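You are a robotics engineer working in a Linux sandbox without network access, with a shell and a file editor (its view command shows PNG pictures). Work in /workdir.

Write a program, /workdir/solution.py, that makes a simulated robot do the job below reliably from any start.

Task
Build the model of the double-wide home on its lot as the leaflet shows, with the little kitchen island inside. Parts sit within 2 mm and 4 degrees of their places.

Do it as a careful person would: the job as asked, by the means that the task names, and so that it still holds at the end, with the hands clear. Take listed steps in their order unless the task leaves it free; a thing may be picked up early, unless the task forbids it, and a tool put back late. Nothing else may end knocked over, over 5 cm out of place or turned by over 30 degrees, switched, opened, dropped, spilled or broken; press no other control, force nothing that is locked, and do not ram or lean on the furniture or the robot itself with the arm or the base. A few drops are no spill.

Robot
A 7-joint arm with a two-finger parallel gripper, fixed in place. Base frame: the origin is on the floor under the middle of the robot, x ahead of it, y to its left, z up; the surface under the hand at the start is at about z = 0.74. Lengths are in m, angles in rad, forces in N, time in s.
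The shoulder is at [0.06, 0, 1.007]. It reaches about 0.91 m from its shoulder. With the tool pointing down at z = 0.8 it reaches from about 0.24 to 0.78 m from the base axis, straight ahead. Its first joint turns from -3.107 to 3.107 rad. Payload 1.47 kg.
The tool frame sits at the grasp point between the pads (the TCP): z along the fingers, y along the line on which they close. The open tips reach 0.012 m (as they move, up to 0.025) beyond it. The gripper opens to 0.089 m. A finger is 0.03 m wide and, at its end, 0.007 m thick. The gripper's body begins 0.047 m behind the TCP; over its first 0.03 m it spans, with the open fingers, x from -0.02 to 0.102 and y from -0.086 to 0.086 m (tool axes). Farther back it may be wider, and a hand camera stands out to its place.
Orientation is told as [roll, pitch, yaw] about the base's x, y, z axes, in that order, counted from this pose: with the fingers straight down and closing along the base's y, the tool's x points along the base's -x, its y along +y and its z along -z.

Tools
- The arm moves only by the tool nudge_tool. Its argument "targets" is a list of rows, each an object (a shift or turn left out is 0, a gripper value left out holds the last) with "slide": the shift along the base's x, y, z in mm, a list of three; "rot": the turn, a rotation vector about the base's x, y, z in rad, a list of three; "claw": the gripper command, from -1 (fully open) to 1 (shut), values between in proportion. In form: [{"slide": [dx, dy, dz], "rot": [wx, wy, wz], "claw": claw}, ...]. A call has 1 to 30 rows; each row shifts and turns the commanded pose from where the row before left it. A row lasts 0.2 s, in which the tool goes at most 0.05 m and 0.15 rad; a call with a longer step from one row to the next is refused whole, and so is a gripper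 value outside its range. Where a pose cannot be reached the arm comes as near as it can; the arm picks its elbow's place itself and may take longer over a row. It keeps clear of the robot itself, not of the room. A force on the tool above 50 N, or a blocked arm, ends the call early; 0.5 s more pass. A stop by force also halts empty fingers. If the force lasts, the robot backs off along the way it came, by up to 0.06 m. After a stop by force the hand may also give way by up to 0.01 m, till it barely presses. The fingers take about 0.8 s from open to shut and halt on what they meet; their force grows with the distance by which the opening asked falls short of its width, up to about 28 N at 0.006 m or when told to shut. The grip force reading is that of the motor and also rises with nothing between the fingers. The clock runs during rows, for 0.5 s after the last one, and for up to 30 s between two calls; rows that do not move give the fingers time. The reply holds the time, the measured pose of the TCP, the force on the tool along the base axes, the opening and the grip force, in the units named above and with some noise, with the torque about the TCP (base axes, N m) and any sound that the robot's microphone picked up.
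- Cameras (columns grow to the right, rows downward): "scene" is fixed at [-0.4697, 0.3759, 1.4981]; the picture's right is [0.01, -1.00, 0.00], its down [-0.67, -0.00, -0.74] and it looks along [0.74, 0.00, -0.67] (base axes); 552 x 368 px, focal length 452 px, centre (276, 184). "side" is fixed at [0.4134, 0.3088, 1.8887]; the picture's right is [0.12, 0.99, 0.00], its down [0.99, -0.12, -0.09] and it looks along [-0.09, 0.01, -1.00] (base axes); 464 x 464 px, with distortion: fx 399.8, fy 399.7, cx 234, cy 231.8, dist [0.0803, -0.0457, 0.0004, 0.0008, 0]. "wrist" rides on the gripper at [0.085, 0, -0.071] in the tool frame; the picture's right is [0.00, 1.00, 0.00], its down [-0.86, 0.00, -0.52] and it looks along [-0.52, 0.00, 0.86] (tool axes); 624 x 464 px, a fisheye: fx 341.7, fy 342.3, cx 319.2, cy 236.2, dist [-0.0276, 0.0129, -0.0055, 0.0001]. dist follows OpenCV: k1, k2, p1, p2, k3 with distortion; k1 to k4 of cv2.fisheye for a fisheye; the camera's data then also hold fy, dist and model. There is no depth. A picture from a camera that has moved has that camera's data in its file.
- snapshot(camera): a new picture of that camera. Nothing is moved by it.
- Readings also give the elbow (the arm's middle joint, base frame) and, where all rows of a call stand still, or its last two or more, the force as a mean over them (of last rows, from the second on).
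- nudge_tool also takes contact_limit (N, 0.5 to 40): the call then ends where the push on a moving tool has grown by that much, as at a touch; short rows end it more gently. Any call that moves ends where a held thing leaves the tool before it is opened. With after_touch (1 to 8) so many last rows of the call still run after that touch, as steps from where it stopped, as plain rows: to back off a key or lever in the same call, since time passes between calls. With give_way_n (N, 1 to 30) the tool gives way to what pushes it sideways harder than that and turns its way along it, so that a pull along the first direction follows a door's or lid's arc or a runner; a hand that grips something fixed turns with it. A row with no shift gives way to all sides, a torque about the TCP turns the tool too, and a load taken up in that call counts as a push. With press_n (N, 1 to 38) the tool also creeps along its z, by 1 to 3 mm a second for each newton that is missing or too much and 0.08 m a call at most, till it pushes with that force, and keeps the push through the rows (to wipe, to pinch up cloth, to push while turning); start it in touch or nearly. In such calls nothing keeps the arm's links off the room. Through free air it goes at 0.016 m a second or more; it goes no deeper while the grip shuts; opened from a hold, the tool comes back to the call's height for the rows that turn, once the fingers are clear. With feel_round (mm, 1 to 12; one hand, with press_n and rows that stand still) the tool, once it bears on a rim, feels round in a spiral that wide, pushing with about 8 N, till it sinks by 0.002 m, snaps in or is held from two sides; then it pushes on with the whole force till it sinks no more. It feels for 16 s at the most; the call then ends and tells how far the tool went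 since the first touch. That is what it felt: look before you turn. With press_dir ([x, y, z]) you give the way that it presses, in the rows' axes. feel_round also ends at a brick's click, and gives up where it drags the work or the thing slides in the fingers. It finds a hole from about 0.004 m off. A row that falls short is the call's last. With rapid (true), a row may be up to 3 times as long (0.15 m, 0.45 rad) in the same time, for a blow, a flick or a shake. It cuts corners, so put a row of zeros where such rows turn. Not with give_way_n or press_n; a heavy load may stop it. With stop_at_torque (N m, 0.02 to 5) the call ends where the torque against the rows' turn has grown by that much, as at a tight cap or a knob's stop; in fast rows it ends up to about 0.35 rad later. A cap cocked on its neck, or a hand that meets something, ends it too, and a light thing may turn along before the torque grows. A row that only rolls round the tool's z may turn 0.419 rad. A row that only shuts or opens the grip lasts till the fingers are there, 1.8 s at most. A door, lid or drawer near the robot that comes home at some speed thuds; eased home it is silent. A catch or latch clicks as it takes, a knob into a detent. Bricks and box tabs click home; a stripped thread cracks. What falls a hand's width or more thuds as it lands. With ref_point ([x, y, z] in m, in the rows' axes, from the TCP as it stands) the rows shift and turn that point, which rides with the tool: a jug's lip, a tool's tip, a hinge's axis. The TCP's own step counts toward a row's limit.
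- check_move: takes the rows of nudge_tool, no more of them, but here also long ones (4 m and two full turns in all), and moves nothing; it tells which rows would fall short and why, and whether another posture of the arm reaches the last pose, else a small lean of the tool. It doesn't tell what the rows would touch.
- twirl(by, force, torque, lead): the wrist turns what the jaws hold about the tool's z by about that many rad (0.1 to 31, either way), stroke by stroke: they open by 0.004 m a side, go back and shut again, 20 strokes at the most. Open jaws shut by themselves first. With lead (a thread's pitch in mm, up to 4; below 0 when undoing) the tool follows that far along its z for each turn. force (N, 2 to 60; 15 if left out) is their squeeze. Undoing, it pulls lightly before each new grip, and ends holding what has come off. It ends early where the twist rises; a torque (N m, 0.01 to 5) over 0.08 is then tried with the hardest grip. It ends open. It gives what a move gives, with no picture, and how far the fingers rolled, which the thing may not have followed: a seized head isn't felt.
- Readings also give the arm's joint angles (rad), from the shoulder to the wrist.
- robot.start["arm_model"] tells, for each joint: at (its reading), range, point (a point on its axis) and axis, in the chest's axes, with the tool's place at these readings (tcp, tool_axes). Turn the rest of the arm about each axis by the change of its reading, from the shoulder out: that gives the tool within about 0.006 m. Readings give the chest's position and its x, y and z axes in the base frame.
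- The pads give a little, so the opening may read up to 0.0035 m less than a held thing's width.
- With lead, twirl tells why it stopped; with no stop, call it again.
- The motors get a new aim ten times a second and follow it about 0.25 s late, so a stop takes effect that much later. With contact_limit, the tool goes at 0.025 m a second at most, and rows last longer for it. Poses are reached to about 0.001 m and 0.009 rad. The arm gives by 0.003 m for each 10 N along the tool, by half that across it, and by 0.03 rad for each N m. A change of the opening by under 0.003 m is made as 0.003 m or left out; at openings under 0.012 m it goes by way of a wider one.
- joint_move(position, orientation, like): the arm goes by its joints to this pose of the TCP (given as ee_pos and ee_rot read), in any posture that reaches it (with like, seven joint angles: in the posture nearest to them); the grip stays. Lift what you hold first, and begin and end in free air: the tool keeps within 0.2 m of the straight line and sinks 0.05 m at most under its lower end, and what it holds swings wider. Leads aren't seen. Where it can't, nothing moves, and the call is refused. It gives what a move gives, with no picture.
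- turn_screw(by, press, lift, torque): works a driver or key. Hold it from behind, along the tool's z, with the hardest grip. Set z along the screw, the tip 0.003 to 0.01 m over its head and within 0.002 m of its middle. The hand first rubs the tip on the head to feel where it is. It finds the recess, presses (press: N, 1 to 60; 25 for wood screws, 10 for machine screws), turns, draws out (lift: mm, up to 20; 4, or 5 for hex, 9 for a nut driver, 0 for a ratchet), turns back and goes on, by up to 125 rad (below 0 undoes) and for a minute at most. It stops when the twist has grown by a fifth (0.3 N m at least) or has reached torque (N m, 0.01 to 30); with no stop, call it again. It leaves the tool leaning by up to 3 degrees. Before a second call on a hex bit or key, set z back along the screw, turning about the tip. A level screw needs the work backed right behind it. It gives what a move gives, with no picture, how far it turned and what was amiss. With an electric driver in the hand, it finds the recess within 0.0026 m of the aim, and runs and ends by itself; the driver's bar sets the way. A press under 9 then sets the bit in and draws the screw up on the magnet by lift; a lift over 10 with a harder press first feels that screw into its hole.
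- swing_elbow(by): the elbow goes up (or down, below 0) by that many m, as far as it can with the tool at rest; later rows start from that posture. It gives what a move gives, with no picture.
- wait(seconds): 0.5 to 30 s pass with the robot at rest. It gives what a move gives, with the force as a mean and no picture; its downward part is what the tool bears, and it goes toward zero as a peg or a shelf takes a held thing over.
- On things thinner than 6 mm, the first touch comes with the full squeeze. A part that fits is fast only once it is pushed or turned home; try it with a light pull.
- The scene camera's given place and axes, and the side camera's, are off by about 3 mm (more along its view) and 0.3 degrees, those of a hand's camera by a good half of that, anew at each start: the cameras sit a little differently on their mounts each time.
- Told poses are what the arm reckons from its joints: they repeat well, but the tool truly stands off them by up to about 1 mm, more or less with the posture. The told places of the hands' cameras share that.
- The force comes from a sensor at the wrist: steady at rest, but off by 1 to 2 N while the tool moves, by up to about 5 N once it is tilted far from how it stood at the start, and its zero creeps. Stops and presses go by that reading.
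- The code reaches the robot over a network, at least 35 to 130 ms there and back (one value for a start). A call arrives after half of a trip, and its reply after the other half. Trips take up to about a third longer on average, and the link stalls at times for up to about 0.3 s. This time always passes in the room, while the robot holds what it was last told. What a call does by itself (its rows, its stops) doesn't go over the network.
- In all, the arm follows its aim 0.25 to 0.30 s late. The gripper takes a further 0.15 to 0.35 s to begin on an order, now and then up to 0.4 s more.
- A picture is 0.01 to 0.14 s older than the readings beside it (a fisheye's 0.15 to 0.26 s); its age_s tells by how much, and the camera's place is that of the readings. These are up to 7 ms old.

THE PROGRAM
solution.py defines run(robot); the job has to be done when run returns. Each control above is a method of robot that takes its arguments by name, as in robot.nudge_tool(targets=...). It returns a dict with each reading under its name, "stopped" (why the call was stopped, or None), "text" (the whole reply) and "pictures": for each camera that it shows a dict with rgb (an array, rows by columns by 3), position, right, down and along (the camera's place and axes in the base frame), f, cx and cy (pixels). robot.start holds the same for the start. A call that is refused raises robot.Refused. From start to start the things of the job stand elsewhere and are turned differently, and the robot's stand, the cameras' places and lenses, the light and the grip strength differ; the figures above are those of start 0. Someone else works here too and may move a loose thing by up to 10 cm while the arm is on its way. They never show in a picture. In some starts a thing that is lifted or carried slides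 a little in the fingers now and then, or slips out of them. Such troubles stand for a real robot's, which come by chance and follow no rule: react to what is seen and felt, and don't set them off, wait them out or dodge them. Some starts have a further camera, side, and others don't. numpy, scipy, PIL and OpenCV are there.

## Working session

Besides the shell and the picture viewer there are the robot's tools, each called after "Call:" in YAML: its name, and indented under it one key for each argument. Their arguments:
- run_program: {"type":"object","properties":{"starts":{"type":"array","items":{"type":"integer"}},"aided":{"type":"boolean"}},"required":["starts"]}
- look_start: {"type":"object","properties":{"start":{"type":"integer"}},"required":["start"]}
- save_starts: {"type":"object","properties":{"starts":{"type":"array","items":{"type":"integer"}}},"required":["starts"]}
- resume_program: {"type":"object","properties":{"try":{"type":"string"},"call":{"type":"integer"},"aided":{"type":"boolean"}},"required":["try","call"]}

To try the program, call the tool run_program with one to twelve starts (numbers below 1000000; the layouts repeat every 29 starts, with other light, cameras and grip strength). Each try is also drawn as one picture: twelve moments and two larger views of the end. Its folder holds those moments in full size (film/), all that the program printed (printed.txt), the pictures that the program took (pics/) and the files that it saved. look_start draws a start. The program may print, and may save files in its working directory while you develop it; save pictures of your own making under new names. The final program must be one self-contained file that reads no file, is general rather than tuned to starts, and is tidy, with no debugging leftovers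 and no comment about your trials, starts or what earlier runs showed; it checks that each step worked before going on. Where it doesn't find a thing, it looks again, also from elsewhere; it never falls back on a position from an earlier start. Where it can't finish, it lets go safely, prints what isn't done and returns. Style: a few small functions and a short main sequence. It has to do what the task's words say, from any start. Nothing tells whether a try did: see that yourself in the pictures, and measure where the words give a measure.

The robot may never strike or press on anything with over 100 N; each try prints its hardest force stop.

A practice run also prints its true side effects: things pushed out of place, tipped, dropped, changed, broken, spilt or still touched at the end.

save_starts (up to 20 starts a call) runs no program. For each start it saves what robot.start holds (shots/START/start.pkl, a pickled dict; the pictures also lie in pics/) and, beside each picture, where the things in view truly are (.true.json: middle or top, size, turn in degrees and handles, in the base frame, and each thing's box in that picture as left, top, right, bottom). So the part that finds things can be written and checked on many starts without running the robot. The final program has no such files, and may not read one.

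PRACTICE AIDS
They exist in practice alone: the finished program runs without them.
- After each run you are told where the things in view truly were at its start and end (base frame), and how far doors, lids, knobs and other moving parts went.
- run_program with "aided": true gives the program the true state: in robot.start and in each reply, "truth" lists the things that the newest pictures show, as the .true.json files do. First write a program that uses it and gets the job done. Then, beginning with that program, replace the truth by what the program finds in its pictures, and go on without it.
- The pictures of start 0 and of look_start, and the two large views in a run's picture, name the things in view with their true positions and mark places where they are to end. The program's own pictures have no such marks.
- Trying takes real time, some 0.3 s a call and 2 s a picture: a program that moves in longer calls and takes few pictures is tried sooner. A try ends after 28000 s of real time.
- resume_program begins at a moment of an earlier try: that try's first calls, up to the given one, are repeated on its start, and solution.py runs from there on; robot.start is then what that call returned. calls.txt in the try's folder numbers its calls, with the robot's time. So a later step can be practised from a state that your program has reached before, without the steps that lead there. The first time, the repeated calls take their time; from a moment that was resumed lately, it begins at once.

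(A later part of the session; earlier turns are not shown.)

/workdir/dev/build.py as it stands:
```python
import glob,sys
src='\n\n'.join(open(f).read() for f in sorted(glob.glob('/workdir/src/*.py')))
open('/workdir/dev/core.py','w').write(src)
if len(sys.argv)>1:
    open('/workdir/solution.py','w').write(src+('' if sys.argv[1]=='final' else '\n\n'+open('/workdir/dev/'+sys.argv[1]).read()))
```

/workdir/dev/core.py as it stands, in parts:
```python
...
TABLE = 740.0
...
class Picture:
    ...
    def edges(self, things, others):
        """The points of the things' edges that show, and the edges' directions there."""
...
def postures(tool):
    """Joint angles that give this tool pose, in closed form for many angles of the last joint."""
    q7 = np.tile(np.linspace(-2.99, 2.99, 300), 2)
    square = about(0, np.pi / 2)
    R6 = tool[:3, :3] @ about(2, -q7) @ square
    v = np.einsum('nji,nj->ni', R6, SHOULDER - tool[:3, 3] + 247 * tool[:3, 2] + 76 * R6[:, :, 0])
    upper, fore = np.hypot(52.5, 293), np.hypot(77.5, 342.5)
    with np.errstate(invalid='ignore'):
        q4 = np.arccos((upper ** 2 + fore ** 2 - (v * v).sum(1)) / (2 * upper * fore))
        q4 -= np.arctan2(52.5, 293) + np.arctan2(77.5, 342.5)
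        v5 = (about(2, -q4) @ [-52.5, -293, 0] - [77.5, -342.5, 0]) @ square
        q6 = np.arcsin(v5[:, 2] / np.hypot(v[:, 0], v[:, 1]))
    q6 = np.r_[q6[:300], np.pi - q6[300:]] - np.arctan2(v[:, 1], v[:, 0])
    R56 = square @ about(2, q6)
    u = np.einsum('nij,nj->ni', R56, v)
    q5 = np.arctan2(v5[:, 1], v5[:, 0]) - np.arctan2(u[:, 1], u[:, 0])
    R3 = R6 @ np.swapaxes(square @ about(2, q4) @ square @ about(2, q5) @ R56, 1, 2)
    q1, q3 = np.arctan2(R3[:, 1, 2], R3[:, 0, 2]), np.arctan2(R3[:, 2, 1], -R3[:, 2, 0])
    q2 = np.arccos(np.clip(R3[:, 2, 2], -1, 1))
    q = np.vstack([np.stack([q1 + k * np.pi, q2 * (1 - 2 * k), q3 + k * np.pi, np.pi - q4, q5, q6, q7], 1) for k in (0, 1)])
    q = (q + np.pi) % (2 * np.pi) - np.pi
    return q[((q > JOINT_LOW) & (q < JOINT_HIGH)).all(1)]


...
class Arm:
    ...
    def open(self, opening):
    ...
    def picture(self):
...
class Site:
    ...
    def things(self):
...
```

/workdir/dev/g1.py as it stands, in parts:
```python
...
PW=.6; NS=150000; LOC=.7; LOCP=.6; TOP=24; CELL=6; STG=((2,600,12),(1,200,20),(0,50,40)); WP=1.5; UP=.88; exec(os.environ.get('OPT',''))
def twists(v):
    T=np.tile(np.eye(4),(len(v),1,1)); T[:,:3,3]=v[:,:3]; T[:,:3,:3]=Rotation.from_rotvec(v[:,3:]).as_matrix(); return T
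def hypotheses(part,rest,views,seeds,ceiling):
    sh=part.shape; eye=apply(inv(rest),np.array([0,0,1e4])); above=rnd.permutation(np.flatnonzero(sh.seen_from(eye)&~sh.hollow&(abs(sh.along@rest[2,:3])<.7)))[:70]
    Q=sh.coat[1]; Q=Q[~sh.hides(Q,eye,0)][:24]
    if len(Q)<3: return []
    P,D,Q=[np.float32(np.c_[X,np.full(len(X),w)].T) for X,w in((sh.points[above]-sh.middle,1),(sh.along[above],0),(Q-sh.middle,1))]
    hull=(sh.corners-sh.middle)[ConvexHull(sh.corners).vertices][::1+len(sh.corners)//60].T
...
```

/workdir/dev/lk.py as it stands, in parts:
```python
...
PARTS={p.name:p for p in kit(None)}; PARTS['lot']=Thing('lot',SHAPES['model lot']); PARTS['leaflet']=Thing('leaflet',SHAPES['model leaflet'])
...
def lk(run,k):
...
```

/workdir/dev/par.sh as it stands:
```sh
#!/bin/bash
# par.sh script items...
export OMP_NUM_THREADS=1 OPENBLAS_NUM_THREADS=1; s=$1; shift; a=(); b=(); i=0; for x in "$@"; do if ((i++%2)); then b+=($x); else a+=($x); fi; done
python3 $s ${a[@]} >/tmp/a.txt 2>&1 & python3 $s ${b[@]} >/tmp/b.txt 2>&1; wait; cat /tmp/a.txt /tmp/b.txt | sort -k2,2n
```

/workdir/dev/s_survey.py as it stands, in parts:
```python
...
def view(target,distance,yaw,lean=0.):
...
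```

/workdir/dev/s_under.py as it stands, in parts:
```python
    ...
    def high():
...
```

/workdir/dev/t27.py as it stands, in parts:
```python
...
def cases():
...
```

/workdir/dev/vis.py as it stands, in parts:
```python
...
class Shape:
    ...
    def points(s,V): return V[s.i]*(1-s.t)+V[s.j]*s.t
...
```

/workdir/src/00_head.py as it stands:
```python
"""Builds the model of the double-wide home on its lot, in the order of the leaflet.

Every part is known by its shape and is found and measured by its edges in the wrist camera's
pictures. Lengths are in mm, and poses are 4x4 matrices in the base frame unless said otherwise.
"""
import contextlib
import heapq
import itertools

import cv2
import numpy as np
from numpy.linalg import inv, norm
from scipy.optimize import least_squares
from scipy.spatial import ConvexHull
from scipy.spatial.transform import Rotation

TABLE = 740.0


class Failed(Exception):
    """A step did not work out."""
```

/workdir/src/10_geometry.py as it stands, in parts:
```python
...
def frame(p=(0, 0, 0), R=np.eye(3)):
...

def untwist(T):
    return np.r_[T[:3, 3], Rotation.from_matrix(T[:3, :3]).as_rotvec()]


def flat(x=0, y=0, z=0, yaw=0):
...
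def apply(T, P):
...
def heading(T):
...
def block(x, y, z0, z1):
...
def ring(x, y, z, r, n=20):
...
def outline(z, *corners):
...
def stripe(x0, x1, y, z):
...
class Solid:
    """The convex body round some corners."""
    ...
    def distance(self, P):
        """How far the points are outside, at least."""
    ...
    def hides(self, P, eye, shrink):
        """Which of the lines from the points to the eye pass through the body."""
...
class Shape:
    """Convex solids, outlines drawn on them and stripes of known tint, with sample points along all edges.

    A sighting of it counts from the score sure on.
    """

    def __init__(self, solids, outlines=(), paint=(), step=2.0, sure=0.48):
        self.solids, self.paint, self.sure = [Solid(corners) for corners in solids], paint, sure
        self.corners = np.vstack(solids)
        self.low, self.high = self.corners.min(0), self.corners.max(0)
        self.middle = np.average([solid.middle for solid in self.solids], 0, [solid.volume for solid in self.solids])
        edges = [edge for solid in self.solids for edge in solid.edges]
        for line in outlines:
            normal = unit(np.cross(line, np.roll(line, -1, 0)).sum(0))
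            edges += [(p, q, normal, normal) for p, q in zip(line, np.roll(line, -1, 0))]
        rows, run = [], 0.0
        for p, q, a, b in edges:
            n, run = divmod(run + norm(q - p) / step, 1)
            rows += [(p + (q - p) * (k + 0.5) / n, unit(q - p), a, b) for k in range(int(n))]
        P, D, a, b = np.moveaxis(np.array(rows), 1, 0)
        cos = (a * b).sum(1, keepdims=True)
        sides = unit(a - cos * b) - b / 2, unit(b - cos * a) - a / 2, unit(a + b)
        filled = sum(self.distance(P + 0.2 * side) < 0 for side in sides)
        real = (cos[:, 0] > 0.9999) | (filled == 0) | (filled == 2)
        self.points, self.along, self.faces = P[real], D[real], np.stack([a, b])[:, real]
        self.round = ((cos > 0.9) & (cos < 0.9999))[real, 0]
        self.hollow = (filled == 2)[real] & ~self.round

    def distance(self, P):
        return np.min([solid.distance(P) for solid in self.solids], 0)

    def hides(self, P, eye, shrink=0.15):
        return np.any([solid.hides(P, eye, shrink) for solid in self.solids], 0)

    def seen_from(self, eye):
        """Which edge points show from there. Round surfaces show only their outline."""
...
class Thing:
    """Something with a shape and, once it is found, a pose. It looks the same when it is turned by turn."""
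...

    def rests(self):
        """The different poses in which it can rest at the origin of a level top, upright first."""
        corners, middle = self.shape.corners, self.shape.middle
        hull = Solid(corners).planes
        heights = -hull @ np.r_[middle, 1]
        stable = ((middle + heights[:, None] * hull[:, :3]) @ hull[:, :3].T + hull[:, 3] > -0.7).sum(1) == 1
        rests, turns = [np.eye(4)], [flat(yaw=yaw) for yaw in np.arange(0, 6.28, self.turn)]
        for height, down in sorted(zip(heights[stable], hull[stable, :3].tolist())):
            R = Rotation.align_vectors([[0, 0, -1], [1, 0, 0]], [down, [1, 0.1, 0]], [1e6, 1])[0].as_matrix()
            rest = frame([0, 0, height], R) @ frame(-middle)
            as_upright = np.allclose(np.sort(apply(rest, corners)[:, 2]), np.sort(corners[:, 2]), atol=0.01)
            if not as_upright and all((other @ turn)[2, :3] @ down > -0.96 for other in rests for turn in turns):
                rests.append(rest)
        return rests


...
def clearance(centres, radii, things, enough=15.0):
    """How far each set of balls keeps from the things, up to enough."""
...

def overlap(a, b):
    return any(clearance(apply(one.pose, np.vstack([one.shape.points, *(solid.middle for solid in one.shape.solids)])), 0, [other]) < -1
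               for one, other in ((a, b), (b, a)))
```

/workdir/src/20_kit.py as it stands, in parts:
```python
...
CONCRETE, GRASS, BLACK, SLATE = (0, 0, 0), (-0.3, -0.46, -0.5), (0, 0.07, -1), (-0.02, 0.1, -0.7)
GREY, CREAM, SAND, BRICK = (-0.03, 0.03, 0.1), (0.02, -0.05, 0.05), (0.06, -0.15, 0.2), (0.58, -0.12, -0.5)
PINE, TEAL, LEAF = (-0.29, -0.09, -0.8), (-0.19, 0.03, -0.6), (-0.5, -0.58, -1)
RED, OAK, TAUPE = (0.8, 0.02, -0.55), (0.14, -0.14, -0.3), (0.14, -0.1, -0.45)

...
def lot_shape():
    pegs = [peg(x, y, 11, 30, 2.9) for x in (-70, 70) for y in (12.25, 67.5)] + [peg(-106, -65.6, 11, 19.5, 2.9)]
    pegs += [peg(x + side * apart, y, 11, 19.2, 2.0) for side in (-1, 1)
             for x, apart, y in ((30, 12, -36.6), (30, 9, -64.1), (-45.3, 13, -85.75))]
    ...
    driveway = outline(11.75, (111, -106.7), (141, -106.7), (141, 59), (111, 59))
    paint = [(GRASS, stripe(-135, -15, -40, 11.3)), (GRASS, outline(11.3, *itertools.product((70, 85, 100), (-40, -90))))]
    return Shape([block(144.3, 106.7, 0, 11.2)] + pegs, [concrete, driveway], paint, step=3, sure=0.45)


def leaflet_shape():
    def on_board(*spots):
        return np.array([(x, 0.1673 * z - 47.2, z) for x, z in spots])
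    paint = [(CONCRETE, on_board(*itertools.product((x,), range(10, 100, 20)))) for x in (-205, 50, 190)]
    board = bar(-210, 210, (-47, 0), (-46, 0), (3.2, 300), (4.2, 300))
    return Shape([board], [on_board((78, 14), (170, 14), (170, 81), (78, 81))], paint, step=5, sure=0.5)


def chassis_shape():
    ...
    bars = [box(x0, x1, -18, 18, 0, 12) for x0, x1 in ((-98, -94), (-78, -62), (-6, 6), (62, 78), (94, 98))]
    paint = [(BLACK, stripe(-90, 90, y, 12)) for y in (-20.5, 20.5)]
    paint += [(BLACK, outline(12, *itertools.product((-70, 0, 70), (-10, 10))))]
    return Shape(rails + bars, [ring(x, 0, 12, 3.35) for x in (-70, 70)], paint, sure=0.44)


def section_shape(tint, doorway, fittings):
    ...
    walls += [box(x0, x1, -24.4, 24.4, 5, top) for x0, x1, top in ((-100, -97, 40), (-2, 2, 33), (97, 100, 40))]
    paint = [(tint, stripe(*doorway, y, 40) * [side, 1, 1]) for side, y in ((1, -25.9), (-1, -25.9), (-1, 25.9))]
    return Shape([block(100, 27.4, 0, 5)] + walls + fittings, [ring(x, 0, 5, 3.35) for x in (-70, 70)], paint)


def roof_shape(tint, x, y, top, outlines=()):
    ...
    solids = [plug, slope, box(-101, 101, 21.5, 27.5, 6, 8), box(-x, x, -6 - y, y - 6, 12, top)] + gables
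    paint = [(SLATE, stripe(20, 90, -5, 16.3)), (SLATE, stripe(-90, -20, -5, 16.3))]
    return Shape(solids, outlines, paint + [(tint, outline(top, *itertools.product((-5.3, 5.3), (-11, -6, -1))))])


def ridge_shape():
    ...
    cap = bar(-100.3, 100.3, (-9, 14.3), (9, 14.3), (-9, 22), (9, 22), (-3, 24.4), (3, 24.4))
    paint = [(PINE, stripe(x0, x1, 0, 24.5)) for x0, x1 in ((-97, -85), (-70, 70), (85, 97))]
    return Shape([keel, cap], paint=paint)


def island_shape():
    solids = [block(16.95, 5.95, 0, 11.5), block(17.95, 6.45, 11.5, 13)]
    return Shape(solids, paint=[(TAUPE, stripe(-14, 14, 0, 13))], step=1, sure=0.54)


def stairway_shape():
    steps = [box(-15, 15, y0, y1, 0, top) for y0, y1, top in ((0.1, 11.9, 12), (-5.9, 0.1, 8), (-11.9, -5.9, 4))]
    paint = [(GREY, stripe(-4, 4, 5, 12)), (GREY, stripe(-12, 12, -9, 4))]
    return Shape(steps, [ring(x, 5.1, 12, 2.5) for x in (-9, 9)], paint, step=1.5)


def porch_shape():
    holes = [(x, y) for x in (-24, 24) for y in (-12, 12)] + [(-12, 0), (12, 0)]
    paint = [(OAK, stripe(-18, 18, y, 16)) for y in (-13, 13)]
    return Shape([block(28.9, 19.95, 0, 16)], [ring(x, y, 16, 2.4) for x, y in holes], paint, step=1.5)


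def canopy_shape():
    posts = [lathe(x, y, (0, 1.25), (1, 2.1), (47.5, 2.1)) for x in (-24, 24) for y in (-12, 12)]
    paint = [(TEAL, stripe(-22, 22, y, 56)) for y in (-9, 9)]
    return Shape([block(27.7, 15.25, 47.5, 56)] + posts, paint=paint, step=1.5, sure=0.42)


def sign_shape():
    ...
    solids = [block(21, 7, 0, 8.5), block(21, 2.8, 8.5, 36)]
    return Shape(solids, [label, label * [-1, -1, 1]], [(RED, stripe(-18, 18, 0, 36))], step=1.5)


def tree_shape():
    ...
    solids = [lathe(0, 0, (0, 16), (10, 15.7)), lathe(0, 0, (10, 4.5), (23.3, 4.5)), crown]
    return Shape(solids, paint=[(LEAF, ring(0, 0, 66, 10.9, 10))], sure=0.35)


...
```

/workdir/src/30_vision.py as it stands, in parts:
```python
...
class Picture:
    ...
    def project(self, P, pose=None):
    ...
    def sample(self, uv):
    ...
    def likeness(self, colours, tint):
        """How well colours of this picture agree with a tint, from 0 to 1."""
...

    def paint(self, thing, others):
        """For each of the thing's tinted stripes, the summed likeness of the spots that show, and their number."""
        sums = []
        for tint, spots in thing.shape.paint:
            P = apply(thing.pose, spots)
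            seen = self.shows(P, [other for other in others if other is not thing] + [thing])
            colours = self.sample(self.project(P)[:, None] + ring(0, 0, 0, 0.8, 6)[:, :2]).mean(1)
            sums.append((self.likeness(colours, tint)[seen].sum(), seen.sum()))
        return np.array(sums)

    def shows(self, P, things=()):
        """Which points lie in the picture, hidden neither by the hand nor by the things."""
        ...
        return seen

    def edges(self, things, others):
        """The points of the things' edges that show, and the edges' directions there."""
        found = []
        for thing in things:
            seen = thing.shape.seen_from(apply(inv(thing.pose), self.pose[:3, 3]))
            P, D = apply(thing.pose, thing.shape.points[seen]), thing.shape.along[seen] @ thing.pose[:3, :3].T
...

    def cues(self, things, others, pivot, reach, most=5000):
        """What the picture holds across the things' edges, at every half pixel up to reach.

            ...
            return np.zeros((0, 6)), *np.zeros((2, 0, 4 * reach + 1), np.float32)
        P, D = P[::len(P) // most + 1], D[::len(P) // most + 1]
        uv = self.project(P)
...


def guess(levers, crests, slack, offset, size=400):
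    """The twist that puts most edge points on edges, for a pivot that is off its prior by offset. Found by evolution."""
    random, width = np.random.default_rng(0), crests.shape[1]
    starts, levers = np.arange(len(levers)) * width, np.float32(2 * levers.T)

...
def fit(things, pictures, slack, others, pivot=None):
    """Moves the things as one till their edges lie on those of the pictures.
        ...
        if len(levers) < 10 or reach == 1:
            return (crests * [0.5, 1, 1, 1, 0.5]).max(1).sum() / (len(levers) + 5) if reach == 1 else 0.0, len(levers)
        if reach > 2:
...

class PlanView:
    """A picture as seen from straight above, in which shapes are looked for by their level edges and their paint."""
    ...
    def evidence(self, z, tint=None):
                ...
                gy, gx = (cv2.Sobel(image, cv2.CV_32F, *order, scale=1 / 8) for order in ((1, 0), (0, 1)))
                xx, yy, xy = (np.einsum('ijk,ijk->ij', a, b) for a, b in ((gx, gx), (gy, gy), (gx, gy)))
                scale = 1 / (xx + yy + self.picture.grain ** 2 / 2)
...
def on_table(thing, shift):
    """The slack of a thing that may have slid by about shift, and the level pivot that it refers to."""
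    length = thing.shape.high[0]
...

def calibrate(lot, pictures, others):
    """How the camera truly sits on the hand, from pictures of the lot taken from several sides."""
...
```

View /workdir/view/a.png

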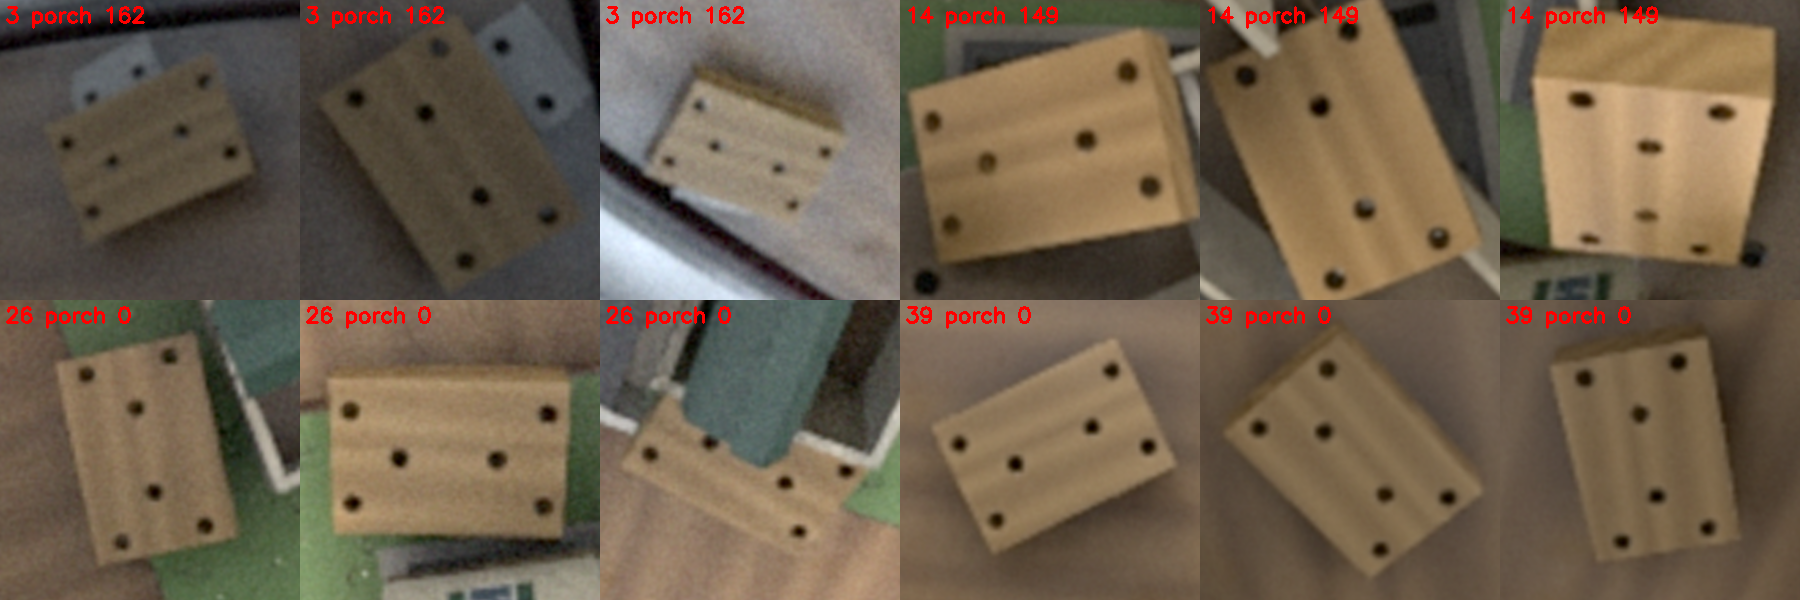

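```bash
cd /workdir; cp -r src dev/src_v1; python3 - <<'E'
import re
def sub(f,a,b):
    s=open(f).read(); assert s.count(a)==1,(f,a,s.count(a)); open(f,'w').write(s.replace(a,b))
g='src/10_geometry.py'
sub(g,'''def untwist(T):''','''def twists(v):
    T = np.tile(np.eye(4), (len(v), 1, 1))
    T[:, :3, 3], T[:, :3, :3] = v[:, :3], Rotation.from_rotvec(v[:, 3:]).as_matrix()
    return T


def untwist(T):''')
sub(g,'''    """Convex solids, outlines drawn on them and stripes of known tint, with sample points along all edges.

    A sighting of it counts from the score sure on.
    """

    def __init__(self, solids, outlines=(), paint=(), step=2.0, sure=0.48):
        self.solids, self.paint, self.sure = [Solid(corners) for corners in solids], paint, sure
''','''    """Convex solids with outlines drawn on them, and sample points at every step along all edges.

    The coat is a tint and the heights at which it begins and ends. Each mark is a tint and spots that have it.
    A sighting of the shape counts from the score sure on.
    """

    def __init__(self, solids, outlines=(), coat=(), marks=(), step=2.0, sure=0.45):
        self.solids, self.step, self.sure = [Solid(corners) for corners in solids], step, sure
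''')
sub(g,'''        self.hollow = (filled == 2)[real] & ~self.round
''','''        self.hollow = (filled == 2)[real] & ~self.round
        self.paint = [(coat[0], self.skin(coat[1:])), *marks] if coat else marks

    def skin(self, heights):
        """Spots on the faces, away from the edges, from the first height to the second, from the third to the fourth..."""
        P = RANDOM.uniform(self.low - 0.5, self.high + 0.5, (40000, 3))
        P = P[(np.searchsorted(heights, P[:, 2]) % 2 == 1) & (abs(self.distance(P) - 0.15) < 0.15)][:1000]
        return P[norm(P[:, None] - self.points, axis=2).min(1) > 1.2][:300]
''')
sub(g,"hull[:, 3] > -0.7).sum(1) == 1","hull[:, 3] > -0.001).sum(1) == 1")
sub(g,'''def overlap(a, b):
    return any(clearance(apply(one.pose, np.vstack([one.shape.points, *(solid.middle for solid in one.shape.solids)])), 0, [other]) < -1
               for one, other in ((a, b), (b, a)))''','''def overlap(a, b):
    """Whether two things would stand in one another."""
    cores = [apply(one.pose, np.vstack([one.shape.points, *(solid.middle for solid in one.shape.solids)])) for one in (a, b)]
    return min(clearance(cores[0], 0, [b]), clearance(cores[1], 0, [a])) < -2.5''')
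sub('src/00_head.py','TABLE = 740.0\n','TABLE = 740.0\nRANDOM = np.random.default_rng(0)\n')
k='src/20_kit.py'
sub(k,"RED, OAK, TAUPE = (0.8, 0.02, -0.55), (0.14, -0.14, -0.3), (0.14, -0.1, -0.45)","RED, OAK, TAUPE, MAROON = (0.8, 0.02, -0.55), (0.19, -0.25, -0.25), (0.14, -0.1, -0.45), (0.45, 0, -1.2)")
sub(k,"    paint = [(GRASS, stripe(-135, -15, -40, 11.3)), (GRASS, outline(11.3, *itertools.product((70, 85, 100), (-40, -90))))]\n    return Shape([block(144.3, 106.7, 0, 11.2)] + pegs, [concrete, driveway], paint, step=3, sure=0.45)",
"    lawn = outline(11.3, *itertools.product((-135, -105, -75, -45, -15, 75, 100), (-35, -98)))\n    return Shape([block(144.3, 106.7, 0, 11.2)] + pegs, [concrete, driveway], marks=[(GRASS, lawn)], step=3)")
sub(k,"    paint = [(CONCRETE, on_board(*itertools.product((x,), range(10, 100, 20)))) for x in (-205, 50, 190)]\n","    paper = on_board(*itertools.product((-205, 50, 190), range(10, 100, 20)))\n")
sub(k,"(78, 81))], paint, step=5, sure=0.5)","(78, 81))], marks=[(CONCRETE, paper)], step=5, sure=0.5)")
sub(k,'''    paint = [(BLACK, stripe(-90, 90, y, 12)) for y in (-20.5, 20.5)]
    paint += [(BLACK, outline(12, *itertools.product((-70, 0, 70), (-10, 10))))]
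    return Shape(rails + bars, [ring(x, 0, 12, 3.35) for x in (-70, 70)], paint, sure=0.44)''','''    return Shape(rails + bars, [ring(x, 0, 12, 3.35) for x in (-70, 70)], (BLACK, -1))''')
sub(k,'''    paint = [(tint, stripe(*doorway, y, 40) * [side, 1, 1]) for side, y in ((1, -25.9), (-1, -25.9), (-1, 25.9))]
    return Shape([block(100, 27.4, 0, 5)] + walls + fittings, [ring(x, 0, 5, 3.35) for x in (-70, 70)], paint)''','''    return Shape([block(100, 27.4, 0, 5)] + walls + fittings, [ring(x, 0, 5, 3.35) for x in (-70, 70)], (tint, 6))''')
sub(k,'''    paint = [(SLATE, stripe(20, 90, -5, 16.3)), (SLATE, stripe(-90, -20, -5, 16.3))]
    return Shape(solids, outlines, paint + [(tint, outline(top, *itertools.product((-5.3, 5.3), (-11, -6, -1))))])''','''    return Shape(solids, outlines, (SLATE, -1, 24), [(tint, outline(top, *itertools.product((-5.3, 5.3), (-11, -6, -1))))])''')
sub(k,'''    paint = [(PINE, stripe(x0, x1, 0, 24.5)) for x0, x1 in ((-97, -85), (-70, 70), (85, 97))]
    return Shape([keel, cap], paint=paint)''','''    return Shape([keel, cap], coat=(PINE, -1))''')
sub(k,"paint=[(TAUPE, stripe(-14, 14, 0, 13))], step=1, sure=0.54)","coat=(MAROON, -1, 11), marks=[(TAUPE, stripe(-14, 14, 0, 13))], step=1)")
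sub(k,'''    paint = [(GREY, stripe(-4, 4, 5, 12)), (GREY, stripe(-12, 12, -9, 4))]
    return Shape(steps, [ring(x, 5.1, 12, 2.5) for x in (-9, 9)], paint, step=1.5)''','''    holes = [ring(x, 5.1, 12, 2.5) for x in (-9, 9)] + [ring(x, 5.1, 0, 2.5)[::-1] for x in (-9, 9)]
    return Shape(steps, holes, (GREY, -1), step=1.5)''')
sub(k,'''    paint = [(OAK, stripe(-18, 18, y, 16)) for y in (-13, 13)]
''','')
sub(k,"for x, y in holes], paint, step=1.5)","for x, y in holes], (OAK, -1), step=1.5)")
sub(k,'''    paint = [(TEAL, stripe(-22, 22, y, 56)) for y in (-9, 9)]
''','')
sub(k,"+ posts, paint=paint, step=1.5, sure=0.42)","+ posts, coat=(TEAL, 48), step=1.5)")
sub(k,"[(RED, stripe(-18, 18, 0, 36))], step=1.5)","(RED, -1, 10, 28), step=1.5)")
sub(k,"paint=[(LEAF, ring(0, 0, 66, 10.9, 10))], sure=0.35)","coat=(LEAF, 24), sure=0.3)")
E
sed -n 1,12p dev/t24.py; ls runs/019_start4 | head -20; grep -n "look\|CALIB" runs/019_start4/trace.txt | head -14
```

```text
from lk import *
K={p.name:p for p in kit(Thing('lot',None))}
for d in sorted(glob.glob('/workdir/runs/01[568]*')):
    run=d.split('/')[-1]
    for f in sorted(glob.glob(d+'/look*.pkl')):
        l=pickle.load(open(f,'rb'))
        if l['by']!='check_seat': continue
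        k=int(f[-7:-4]); name=pickle.load(open(f'{d}/look{k-1:03d}.pkl','rb'))['held']
        p,T=lk(run,k); t=T[name]; o=list(T.values()); b=[T[n] for n in l['built']]; P=K[name]
        if P.holder.name not in T: continue
        seats=lambda:[T[P.holder.name].pose@P.seat@flat(yaw=y) for y in np.arange(0,6.28,P.turn)]
        w=np.argmin([norm((s-t.pose)[:3,:3]) for s in seats()])
calls.txt
film
film.png
look000.pkl
look001.pkl
look002.pkl
look003.pkl
look004.pkl
look005.pkl
look006.pkl
look007.pkl
look008.pkl
look009.pkl
look010.pkl
look011.pkl
look012.pkl
look013.pkl
look014.pkl
look015.pkl
look016.pkl
1:[7 t10 c1] look 0 look_at 
4:[11 t19 c5] look 1 look_at 
5:[16 t26 c5] look 2 look_at 
6:[19 t30 c5] look 3 look_at 
7:[22 t33 c5] look 4 look_at 
8:[26 t39 c5] look 5 look_at 
9:[29 t41 c5] look 6 look_at 
17:[29 t41 c6] CALIB [-0.11  1.95 -0.62] [-1.35  0.03  3.4 ]
31:[35 t78 c32] look 7 look_at 
33:[38 t83 c35] look 8 look_at 
35:[43 t94 c37] look 9 look_at 
37:[46 t98 c39] look 10 look_at 
39:[53 t112 c42] look 11 look_at 
41:[56 t117 c44] look 12 look_at 
```

```bash
cd /workdir; python3 - <<'E'
s=open('src/30_vision.py').read()
a=s.index('class PlanView:'); b=s.index('def calibrate(')
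s=s[:a]+s[b:]
a=s.index('    def paint(self, thing, others):'); b=s.index('    def shows(')
s=s[:a]+'''    def paint(self, thing, others):
        """For each of the thing's tints, the summed likeness of the spots that show, and their number."""
        sums = []
        for tint, spots in thing.shape.paint:
            P = apply(thing.pose, spots)
            seen = self.shows(P, [*others, thing])
            sums.append((self.likeness(self.sample(self.project(P)), tint)[seen].sum(), seen.sum()))
        return np.array(sums)

'''+s[b:]
s=s.replace('''def guess(levers''','''def borne_out(crests):
    """How well each edge point has an edge within a pixel of it."""
    return (crests * [0.5, 1, 1, 1, 0.5]).max(1)


def guess(levers''')
s=s.replace("(crests * [0.5, 1, 1, 1, 0.5]).max(1).sum() / (len","borne_out(crests).sum() / (len")
s=s.replace("random, width = np.random.default_rng(0), crests.shape[1]","width = crests.shape[1]").replace("random.","RANDOM.")
open('src/30_vision.py','w').write(s)
E
cat > src/35_find.py <<'E'
# ---------------------------------------------------------------- finding things

class View:
    """A picture cast onto the table, as maps of the evidence for tints and for edges that are not those of known things."""

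    SIZE = 400

    def __init__(self, picture, known):
        self.picture, self.maps = picture, {}
        self.eye, self.height = picture.pose[:3, 3].tolist(), float(picture.pose[2, 3] - TABLE)
        self.cell = self.height / 150
        self.origin = (self.eye[:2] + picture.pose[:2, 2] * self.height - self.cell * self.SIZE / 2).tolist()
        P = np.moveaxis(np.mgrid[:self.SIZE, :self.SIZE, :1][..., 0], 0, -1) * self.cell + [*self.origin, TABLE]
        self.image = picture.sample(cv2.resize(picture.project(P), None, fx=2, fy=2))
        self.seen = picture.shows(P.reshape(-1, 3)).reshape(P.shape[:2])
        gy, gx = (cv2.Sobel(self.image, cv2.CV_32F, *order, scale=1 / 8) for order in ((1, 0), (0, 1)))
        xx, yy, xy = (np.einsum('ijk,ijk->ij', a, b) for a, b in ((gx, gx), (gy, gy), (gx, gy)))
        self.edges = np.array([self.halved((((yy - xx) * cos - 2 * xy * sin) / (xx + yy + float(picture.grain) ** 2 / 2)).clip(0) ** 2, 0.12)
                               for cos, sin in ring(0, 0, 0, 1, 8)[:, :2].tolist()])
        self.known, D = picture.edges(known, [])
        self.support = borne_out(picture.cues(known, [], np.eye(4), 1, np.inf)[2])
        for shift, i, j, k in itertools.product((-0.8, 0.8), *[(-1, 0, 1)] * 3):
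            at = (self.cells((self.known + shift * D).T, D.T) + (k * self.SIZE + i) * self.SIZE + j) % self.edges.size
            self.edges.flat[at] = self.edges.flat[at].clip(0, 0.2)

    def halved(self, one, unseen):
        return np.where(self.seen, cv2.resize(np.float32(one), self.seen.shape, interpolation=cv2.INTER_AREA), np.float32(unseen))

    def evidence(self, blur, tint=None):
        """How much a tint, or else an edge in each of eight directions, stands out within blur of each cell."""
        if (blur, tint) not in self.maps:
            if tint:
                maps = [self.halved(self.picture.likeness(cv2.blur(self.image, (2, 2)), tint), 0.2)]
            else:
                maps = [cv2.dilate(one, np.ones((2 * blur + 1,) * 2, np.uint8)) for one in self.edges]
            maps = [cv2.GaussianBlur(one, (0, 0), max(0.7 * blur, 0.5)) for one in maps]
            self.maps[blur, tint] = np.ravel([one - 0.65 * cv2.blur(one, (61, 61) if tint else (31, 31)) for one in maps])
        return self.maps[blur, tint]

    def cells(self, P, D=None):
        """Where points, or edges through them in the directions D, fall in the maps. The coordinates come first."""
        depth = np.maximum(self.eye[2] - P[2], 20)
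        u, v = ((P[k] - self.eye[k]) / depth for k in (0, 1))
        i, j = ((slope * (self.height / self.cell) + ((self.eye[k] - self.origin[k]) / self.cell + 0.5)).clip(0, self.SIZE - 1).astype(np.int32)
                for k, slope in enumerate((u, v)))
        layer = 0 if D is None else (np.arctan2(D[1] + v * D[2], D[0] + u * D[2]) * (8 / np.pi) + 16.5).astype(np.int32) % 8
        return (layer * self.SIZE + i) * self.SIZE + j


class Sketch:
    """A few of the edge points and tinted spots that show from above when a shape rests in some way, about its middle."""

    def __init__(self, shape, rest):
        eye, (self.tint, spots) = apply(inv(rest), np.array([0, 0, 1e4])), shape.paint[0]
        level = (abs(shape.along @ rest[2, :3]) < 0.7) & (apply(rest, shape.points)[:, 2] < 100)
        few = RANDOM.permutation(np.flatnonzero(shape.seen_from(eye) & level & ~shape.hollow))[:70]
        spots = spots[np.argsort(shape.hides(spots, eye, 0), kind='stable')[:24]]
        self.points, self.along, self.spots = (np.float32(np.c_[P, np.full(len(P), w)].T) for P, w in (
            (shape.points[few] - shape.middle, 1), (shape.along[few], 0), (spots - shape.middle, 1)))
        self.hull = shape.corners[ConvexHull(shape.corners).vertices][::len(shape.corners) // 100 + 1] - shape.middle

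    def rate(self, poses, views, blur):
        """How well the views agree with the sketch in each of the poses."""
        scores = []
        for batch in np.array_split(np.float32(poses), len(poses) // 400 + 1):
            rows = np.ascontiguousarray(batch[:, :3].swapaxes(0, 1))
            P, D, Q = rows @ self.points, rows @ self.along, rows @ self.spots
            edges = np.mean([view.evidence(blur).take(view.cells(P, D)).mean(1) for view in views], 0)
            paint = [0.03 + view.evidence(blur, self.tint).take(view.cells(Q)).mean(1).clip(0) for view in views]
            scores.append(edges * np.prod(paint, 0) ** (0.6 / len(views)))
        return np.concatenate(scores)

    def landed(self, poses, relief):
        """The poses, raised or lowered so that the shape is neither in the table nor in the air."""
        low = TABLE - (poses[:, 2, :3] @ self.hull.T).min(1)
        poses[:, 2, 3] = poses[:, 2, 3].clip(low, low + relief(poses[:, :3, 3]))
        return poses


def relief_of(things):
    """A function that tells how high the things stand near given spots."""
    def cells(P):
        return tuple((P[:, :2] / 5 + 200).astype(int).clip(0, 399).T)

    tops = np.zeros((400, 400), np.float32)
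    for thing in things:
        P = apply(thing.pose, thing.shape.points)
        np.maximum.at(tops, cells(P), (P[:, 2] - TABLE + 2).clip(0, 100))
    tops = cv2.dilate(tops, np.ones((11, 11), np.uint8))
    return lambda P: tops[cells(P)]


def spreads(shape):
    """The twist that moves the far corners of a shape by about one along each of its axes."""
    size = (shape.high - shape.low) / 2
    return np.r_[1, 1, 1, 1.5 / np.hypot(np.roll(size, 1), np.roll(size, 2))]


def propose(shape, rest, views, allowed, relief, tumbled):
    """Scores and poses near this way of resting that the views speak for: the best of many random ones, improved by trial."""
    sketch, n = Sketch(shape, rest), NS if tumbled else NU
    spots = RANDOM.choice(sketch.spots[:3].T, 300000)
    seeds = np.c_[views[0].origin + RANDOM.uniform(0, View.SIZE * views[0].cell, (len(spots), 2)), TABLE + apply(rest, spots + shape.middle)[:, 2]]
    seeds[::2, 2] += RANDOM.uniform(size=len(seeds) // 2) * relief(seeds[::2])
    odds = np.prod([0.02 + view.evidence(1, sketch.tint).take(view.cells(seeds.T)).clip(0) for view in views], 0) ** (1.5 / len(views))
    odds = odds * allowed(seeds) + np.float64(1e-12)
    chosen = RANDOM.choice(len(seeds), n, p=odds / odds.sum())
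    tilts = RANDOM.normal(size=(n, 6)) * [0, 0, 0, 0.25, 0.25, 0] * RANDOM.choice([0, tumbled], (n, 1))
    poses = twists(RANDOM.uniform(0, 2 * np.pi, (n, 1)) * np.eye(6)[5]) @ twists(tilts) @ frame(R=rest[:3, :3])
    poses[:, :3, 3] = seeds[chosen] - np.einsum('nij,nj->ni', poses[:, :3, :3], spots[chosen])
    poses, spread = sketch.landed(poses, relief), spreads(shape) * ([1] * 6 if tumbled else [1, 1, 0, 0, 0, 1])
    for blur, keep, rounds in (STG if tumbled else STU):
        scores = sketch.rate(poses, views, blur)
        best = np.argsort(-scores)[:20000]
        places = np.c_[poses[best, :2, 3] / (6 + shape.high[0] / 10), poses[best, :3, 0] * 1.5 * (blur < 2 or not tumbled)].round()
        best = best[np.sort(np.unique(places, axis=0, return_index=True)[1])[:keep]]
        poses, scores = poses[best], scores[best]
        for _ in range(rounds):
            steps = RANDOM.normal(size=(len(poses), 6)) * RANDOM.choice([0, 0, 0.4, 1, 2], (len(poses), 6))
            trials = sketch.landed(poses @ twists(steps * spread * (1 + blur)), relief)
            better = sketch.rate(trials, views, blur)
            poses[better > scores], scores = trials[better > scores], np.maximum(better, scores)
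    return [(score, pose @ frame(-shape.middle)) for score, pose in zip(scores, poses)]


def distinct(proposals, thing, count):
    """The best few of the proposed poses that are not the same one over again."""
    chosen, middle = [], thing.shape.middle
    for _, pose in sorted(proposals, key=lambda proposal: -proposal[0]):
        if len(chosen) < count and not any(norm(apply(pose - other, middle)) < 5 and thing.angle(pose, other) < 0.2 for other in chosen):
            chosen.append(pose)
    return chosen


def sliding(thing, shift):
    """The slack of a thing that may have slid by about shift, and the level pivot that it refers to."""
    length = thing.shape.high[0]
    pivot = flat(*apply(thing.pose, thing.shape.middle), heading(thing.pose))
    return (shift * (1 + length / 80), shift, 0.03, 0.001, 0.001, shift / length), pivot


def judge(thing, views, known, tumbled):
    """Fits the thing to the views that show most of it, and scores it by its edges and paint, less the known edges that it would hide."""
    shape = thing.shape
    views = sorted(views, key=lambda view: -len(view.picture.edges([thing], known)[0]) / norm(view.eye - thing.pose[:3, 3]))[:3]
    slack, pivot = (spreads(shape) * [1.5 + shape.high[0] / LEN, 1.5, 1.5, 1.3, 1.3, 1.3], thing.pose @ frame(shape.middle)) if tumbled else sliding(thing, 2)
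    support, count = fit([thing], [view.picture for view in views], slack, known, pivot)
    back = inv(thing.pose)
    hidden = sum((view.support[shape.hides(apply(back, view.known), apply(back, np.array(view.eye)), -0.7)] - 0.2).sum() for view in views)
    edges = (support * count - HID * max(hidden, 0) * 2.3 / shape.step) / (count + 0.1 * len(shape.points))
    paint = sum(view.picture.paint(thing, known) for view in views) + [1.2, 3]
    thing.terms = edges, support, count, hidden, paint[:, 0] / paint[:, 1]
    return edges * (paint[:, 0] / paint[:, 1]).min() ** 0.4


def sightings(thing, views, known, allowed, tumbled):
    """Scores and copies of the thing where the views may show it: upright on the table, or tumbled in any way."""
    shape, relief = thing.shape, relief_of(known if tumbled else [])
    rests = [rest for rest in thing.rests() if apply(rest, shape.middle)[2] < 60] if tumbled else [np.eye(4)]
    groups = [views] if tumbled else [[view] for view in views]
    proposals = [proposal for rest in rests for group in groups for proposal in propose(shape, rest, group, allowed, relief, tumbled)]
    copies = [Thing(thing.name, shape, pose) for pose in distinct(proposals, thing, TOP if tumbled else TOU)]
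    for k, copy in enumerate(copies): copy.rank = k
    scores = [judge(copy, views, known, tumbled) * (1 if copy.pose[2, 2] > 0.8 else 0.88) for copy in copies]
    return [(score, copy) for score, copy in zip(scores, copies) if not any(overlap(copy, other) for other in known)]


def identify(things, pictures, known, allowed):
    """Gives a pose to those of the things that the pictures show upright on the table, the clearest sightings first."""
    views, known = [View(picture, known) for picture in pictures], list(known)
    found = [one for thing in {thing.shape: thing for thing in things}.values() for one in sightings(thing, views, known, allowed, False)]
    for score, seen in sorted(found, key=lambda sighting: -sighting[0]):
        wanted = [thing for thing in things if thing.shape is seen.shape and thing not in known]
        if wanted and score > seen.shape.sure and not any(overlap(seen, other) for other in known):
            wanted[0].pose = seen.pose
            known.append(wanted[0])


NS, NU, TOP, TOU, LEN, HID = 150000, 40000, 40, 10, 10, 1.0
STG, STU = ((2, 600, 40), (1, 200, 60), (0, 50, 100)), ((2, 400, 20), (1, 100, 30), (0, 20, 30))
exec(__import__('os').environ.get('OPT', ''))
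E
python3 - <<'E'
def sub(f,a,b):
    s=open(f).read(); assert s.count(a)==1,(f,a,s.count(a)); open(f,'w').write(s.replace(a,b))
sub('/workdir/src/10_geometry.py','''    def rests(self):''','''    def angle(self, a, b):
        """By about how much two poses of it are turned against each other."""
        return min(norm((a @ flat(yaw=yaw) - b)[:3, :3]) for yaw in np.arange(0, 6.28, self.turn)) / 2 ** 0.5

    def rests(self):''')
v='/workdir/src/30_vision.py'
sub(v,"        found = []\n        for thing in things:\n            seen = thing.shape.seen_from","        found = [np.zeros((2, 0, 3))]\n        for thing in things:\n            seen = thing.shape.seen_from")
sub(v,"        P, D = P[::len(P) // most + 1], D[::len(P) // most + 1]","        P, D = P[::int(len(P) / most) + 1], D[::int(len(P) / most) + 1]")
sub(v,"def cues(self, things, others, pivot, reach, most=5000):","def cues(self, things, others, pivot, reach, most=np.inf):")
sub('/workdir/src/35_find.py',"np.eye(4), 1, np.inf)[2]","np.eye(4), 1)[2]")
E
cat > dev/h2.py <<'E'
from t27 import *
def terr(t,tr):
    return norm(apply(t.pose,(t.shape.high+t.shape.low)/2)-1000*np.array(tr['centre'])),np.degrees(np.arccos(t.pose[2,2].clip(-1,1)))
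def region(known):
    leaf=[t for t in known if t.name=='leaflet'][0]; B=inv(leaf.pose)
    return lambda P:(abs(apply(B,P)[:,1]+155)<215)
if __name__=='__main__':
    CS=cases()
    for i in (map(int,sys.argv[1:]) if len(sys.argv)>1 else range(len(CS))):
        run,looks,n,near,tr=CS[i]; L=[lk(run,k) for k in looks]; pics=[l[0] for l in L]; known=[t for m,t in L[0][1].items() if m!=n]
        t0=time.time(); views=[View(p,known) for p in pics]; out=sorted(sightings(PARTS[n],views,known,region(known),True),key=lambda o:-o[0])
        tl=min(tr['tilt'],180-tr['tilt']) if n=='porch' else tr['tilt']; ok=lambda o:terr(o[-1],tr)[0]<4+o[-1].shape.high[0]/25 and abs(terr(o[-1],tr)[1]-tl)<8
        good=[o for o in out if ok(o)]; bad=[o for o in out if not ok(o)]; f=lambda o:'%.2f(e%.2f/%.2f c%.2f #%d) d%.0f t%.0f'%(o[0],o[1].terms[0],o[1].terms[1],o[1].terms[4].min(),o[1].rank,*terr(o[-1],tr))
        print('ok ' if out and ok(out[0]) else 'BAD',i,n[:9],tr['tilt'],f'{time.time()-t0:.0f}s','|',f(good[0]) if good else '-','| bad',f(bad[0]) if bad else '-',flush=True)
        pickle.dump([o[1].pose for o in out],open(f'/tmp/g1_{i}.pkl','wb'))
E
python3 dev/build.py; cd dev; time ./par.sh h2.py $(seq 0 31) $(seq 38 44)
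```

```text
BAD 0 front cha 0 9s | - | bad 0.50(e0.70/0.84 c0.60 #14) d264 t52
ok  1 grey sect 11 12s | 0.48(e0.67/0.70 c0.44 #0) d2 t11 | bad 0.40(e0.60/0.67 c0.49 #1) d2 t168
ok  2 cream sec 12 10s | 0.53(e0.68/0.72 c0.53 #0) d1 t12 | bad 0.43(e0.63/0.73 c0.53 #3) d1 t169
BAD 3 porch 162 7s | - | bad 0.26(e0.32/0.33 c0.60 #4) d12 t21
BAD 4 stairway 0 9s | - | bad 0.26(e0.37/0.40 c0.59 #3) d143 t160
ok  5 sign 99 8s | 0.47(e0.69/0.75 c0.52 #0) d2 t97 | bad 0.33(e0.47/0.51 c0.55 #2) d9 t75
ok  6 tree 90 7s | 0.28(e0.35/0.41 c0.76 #0) d2 t88 | bad 0.20(e0.26/0.30 c0.69 #17) d9 t120
ok  7 back chas 0 10s | 0.63(e0.81/0.86 c0.52 #5) d1 t0 | bad 0.36(e0.49/0.53 c0.46 #12) d71 t0
BAD 8 front cha 0 9s | 0.58(e0.82/0.86 c0.43 #14) d1 t0 | bad 0.60(e0.84/0.89 c0.42 #1) d155 t0
BAD 9 back chas 0 10s | - | bad 0.43(e0.56/0.71 c0.71 #28) d246 t38
BAD 10 front cha 0 10s | - | bad 0.32(e0.43/0.49 c0.65 #31) d202 t44
ok  11 grey sect 9 10s | 0.60(e0.78/0.82 c0.51 #23) d1 t9 | bad 0.34(e0.40/0.50 c0.67 #13) d204 t34
ok  12 cream sec 9 10s | 0.64(e0.80/0.85 c0.57 #3) d1 t9 | bad 0.55(e0.73/0.84 c0.68 #0) d1 t171
ok  13 ridge cap 73 10s | 0.39(e0.53/0.57 c0.65 #14) d2 t75 | bad 0.38(e0.51/0.55 c0.65 #0) d9 t75
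BAD 14 porch 149 6s | - | bad 0.48(e0.65/0.72 c0.65 #34) d254 t51
BAD 15 stairway 0 8s | - | bad 0.43(e0.54/0.59 c0.76 #17) d8 t136
BAD 16 stairway 0 8s | - | bad 0.31(e0.34/0.36 c0.81 #7) d213 t19
ok  17 stairway 90 9s | 0.40(e0.57/0.60 c0.57 #32) d1 t90 | bad 0.37(e0.45/0.49 c0.82 #20) d220 t104
ok  18 sign 68 8s | 0.44(e0.65/0.77 c0.52 #0) d1 t67 | bad 0.32(e0.48/0.63 c0.51 #2) d3 t82
ok  19 tree 90 7s | 0.28(e0.43/0.53 c0.48 #1) d2 t90 | bad 0.09(e0.20/0.25 c0.19 #30) d169 t131
ok  20 back chas 0 10s | 0.54(e0.70/0.73 c0.54 #1) d1 t0 | bad 0.43(e0.70/0.85 c0.30 #16) d218 t30
ok  21 cream sec 0 12s | 0.68(e0.81/0.85 c0.64 #13) d1 t0 | bad 0.56(e0.72/0.84 c0.75 #1) d1 t179
ok  22 chimney r 0 13s | 0.67(e0.74/0.83 c0.77 #0) d1 t1 | bad 0.25(e0.55/0.60 c0.19 #8) d212 t50
BAD 23 cooler ro 29 12s | - | bad 0.15(e0.27/0.46 c0.32 #6) d274 t72
ok  24 ridge cap 0 10s | 0.58(e0.68/0.79 c0.66 #0) d1 t1 | bad 0.50(e0.61/0.71 c0.60 #1) d11 t1
ok  25 ridge cap 73 11s | 0.41(e0.54/0.58 c0.67 #6) d1 t73 | bad 0.29(e0.34/0.40 c0.64 #5) d3 t17
BAD 26 porch 0 8s | - | bad 0.35(e0.44/0.46 c0.79 #1) d143 t55
ok  27 stairway 0 8s | 0.62(e0.70/0.73 c0.74 #6) d1 t2 | bad 0.43(e0.55/0.60 c0.73 #11) d1 t175
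ok  28 sign 99 9s | 0.40(e0.60/0.65 c0.50 #14) d1 t105 | bad 0.36(e0.54/0.57 c0.53 #10) d3 t77
ok  29 tree 90 9s | 0.36(e0.46/0.54 c0.75 #0) d1 t89 | bad 0.25(e0.33/0.38 c0.72 #2) d5 t99
ok  30 grey sect 0 12s | 0.58(e0.70/0.84 c0.63 #2) d1 t0 | bad 0.26(e0.42/0.70 c0.40 #10) d129 t133
ok  31 cream sec 0 11s | 0.72(e0.82/0.86 c0.72 #23) d1 t0 | bad 0.55(e0.76/0.91 c0.61 #1) d1 t180
ok  38 ridge cap 73 10s | 0.56(e0.70/0.77 c0.78 #1) d2 t75 | bad 0.47(e0.61/0.68 c0.69 #2) d24 t75
ok  39 porch 0 8s | 0.68(e0.78/0.82 c0.72 #5) d2 t1 | bad 0.57(e0.75/0.80 c0.72 #24) d2 t179
BAD 40 stairway 0 9s | 0.23(e0.28/0.29 c0.57 #0) d4 t3 | bad 0.56(e0.60/0.63 c0.86 #2) d4 t9
ok  41 stairway 0 9s | 0.69(e0.74/0.78 c0.84 #23) d2 t3 | bad 0.53(e0.67/0.73 c0.79 #39) d2 t176
ok  42 stairway 146 10s | 0.63(e0.81/0.86 c0.74 #0) d2 t147 | bad 0.47(e0.54/0.56 c0.74 #30) d4 t18
BAD 43 sign 0 8s | - | bad 0.19(e0.72/0.76 c0.03 #32) d159 t32
ok  44 tree 90 8s | 0.25(e0.39/0.46 c0.46 #1) d1 t89 | bad 0.16(e0.28/0.33 c0.38 #23) d11 t71
real	3m8.635s
user	6m4.784s
sys	0m1.195s
```

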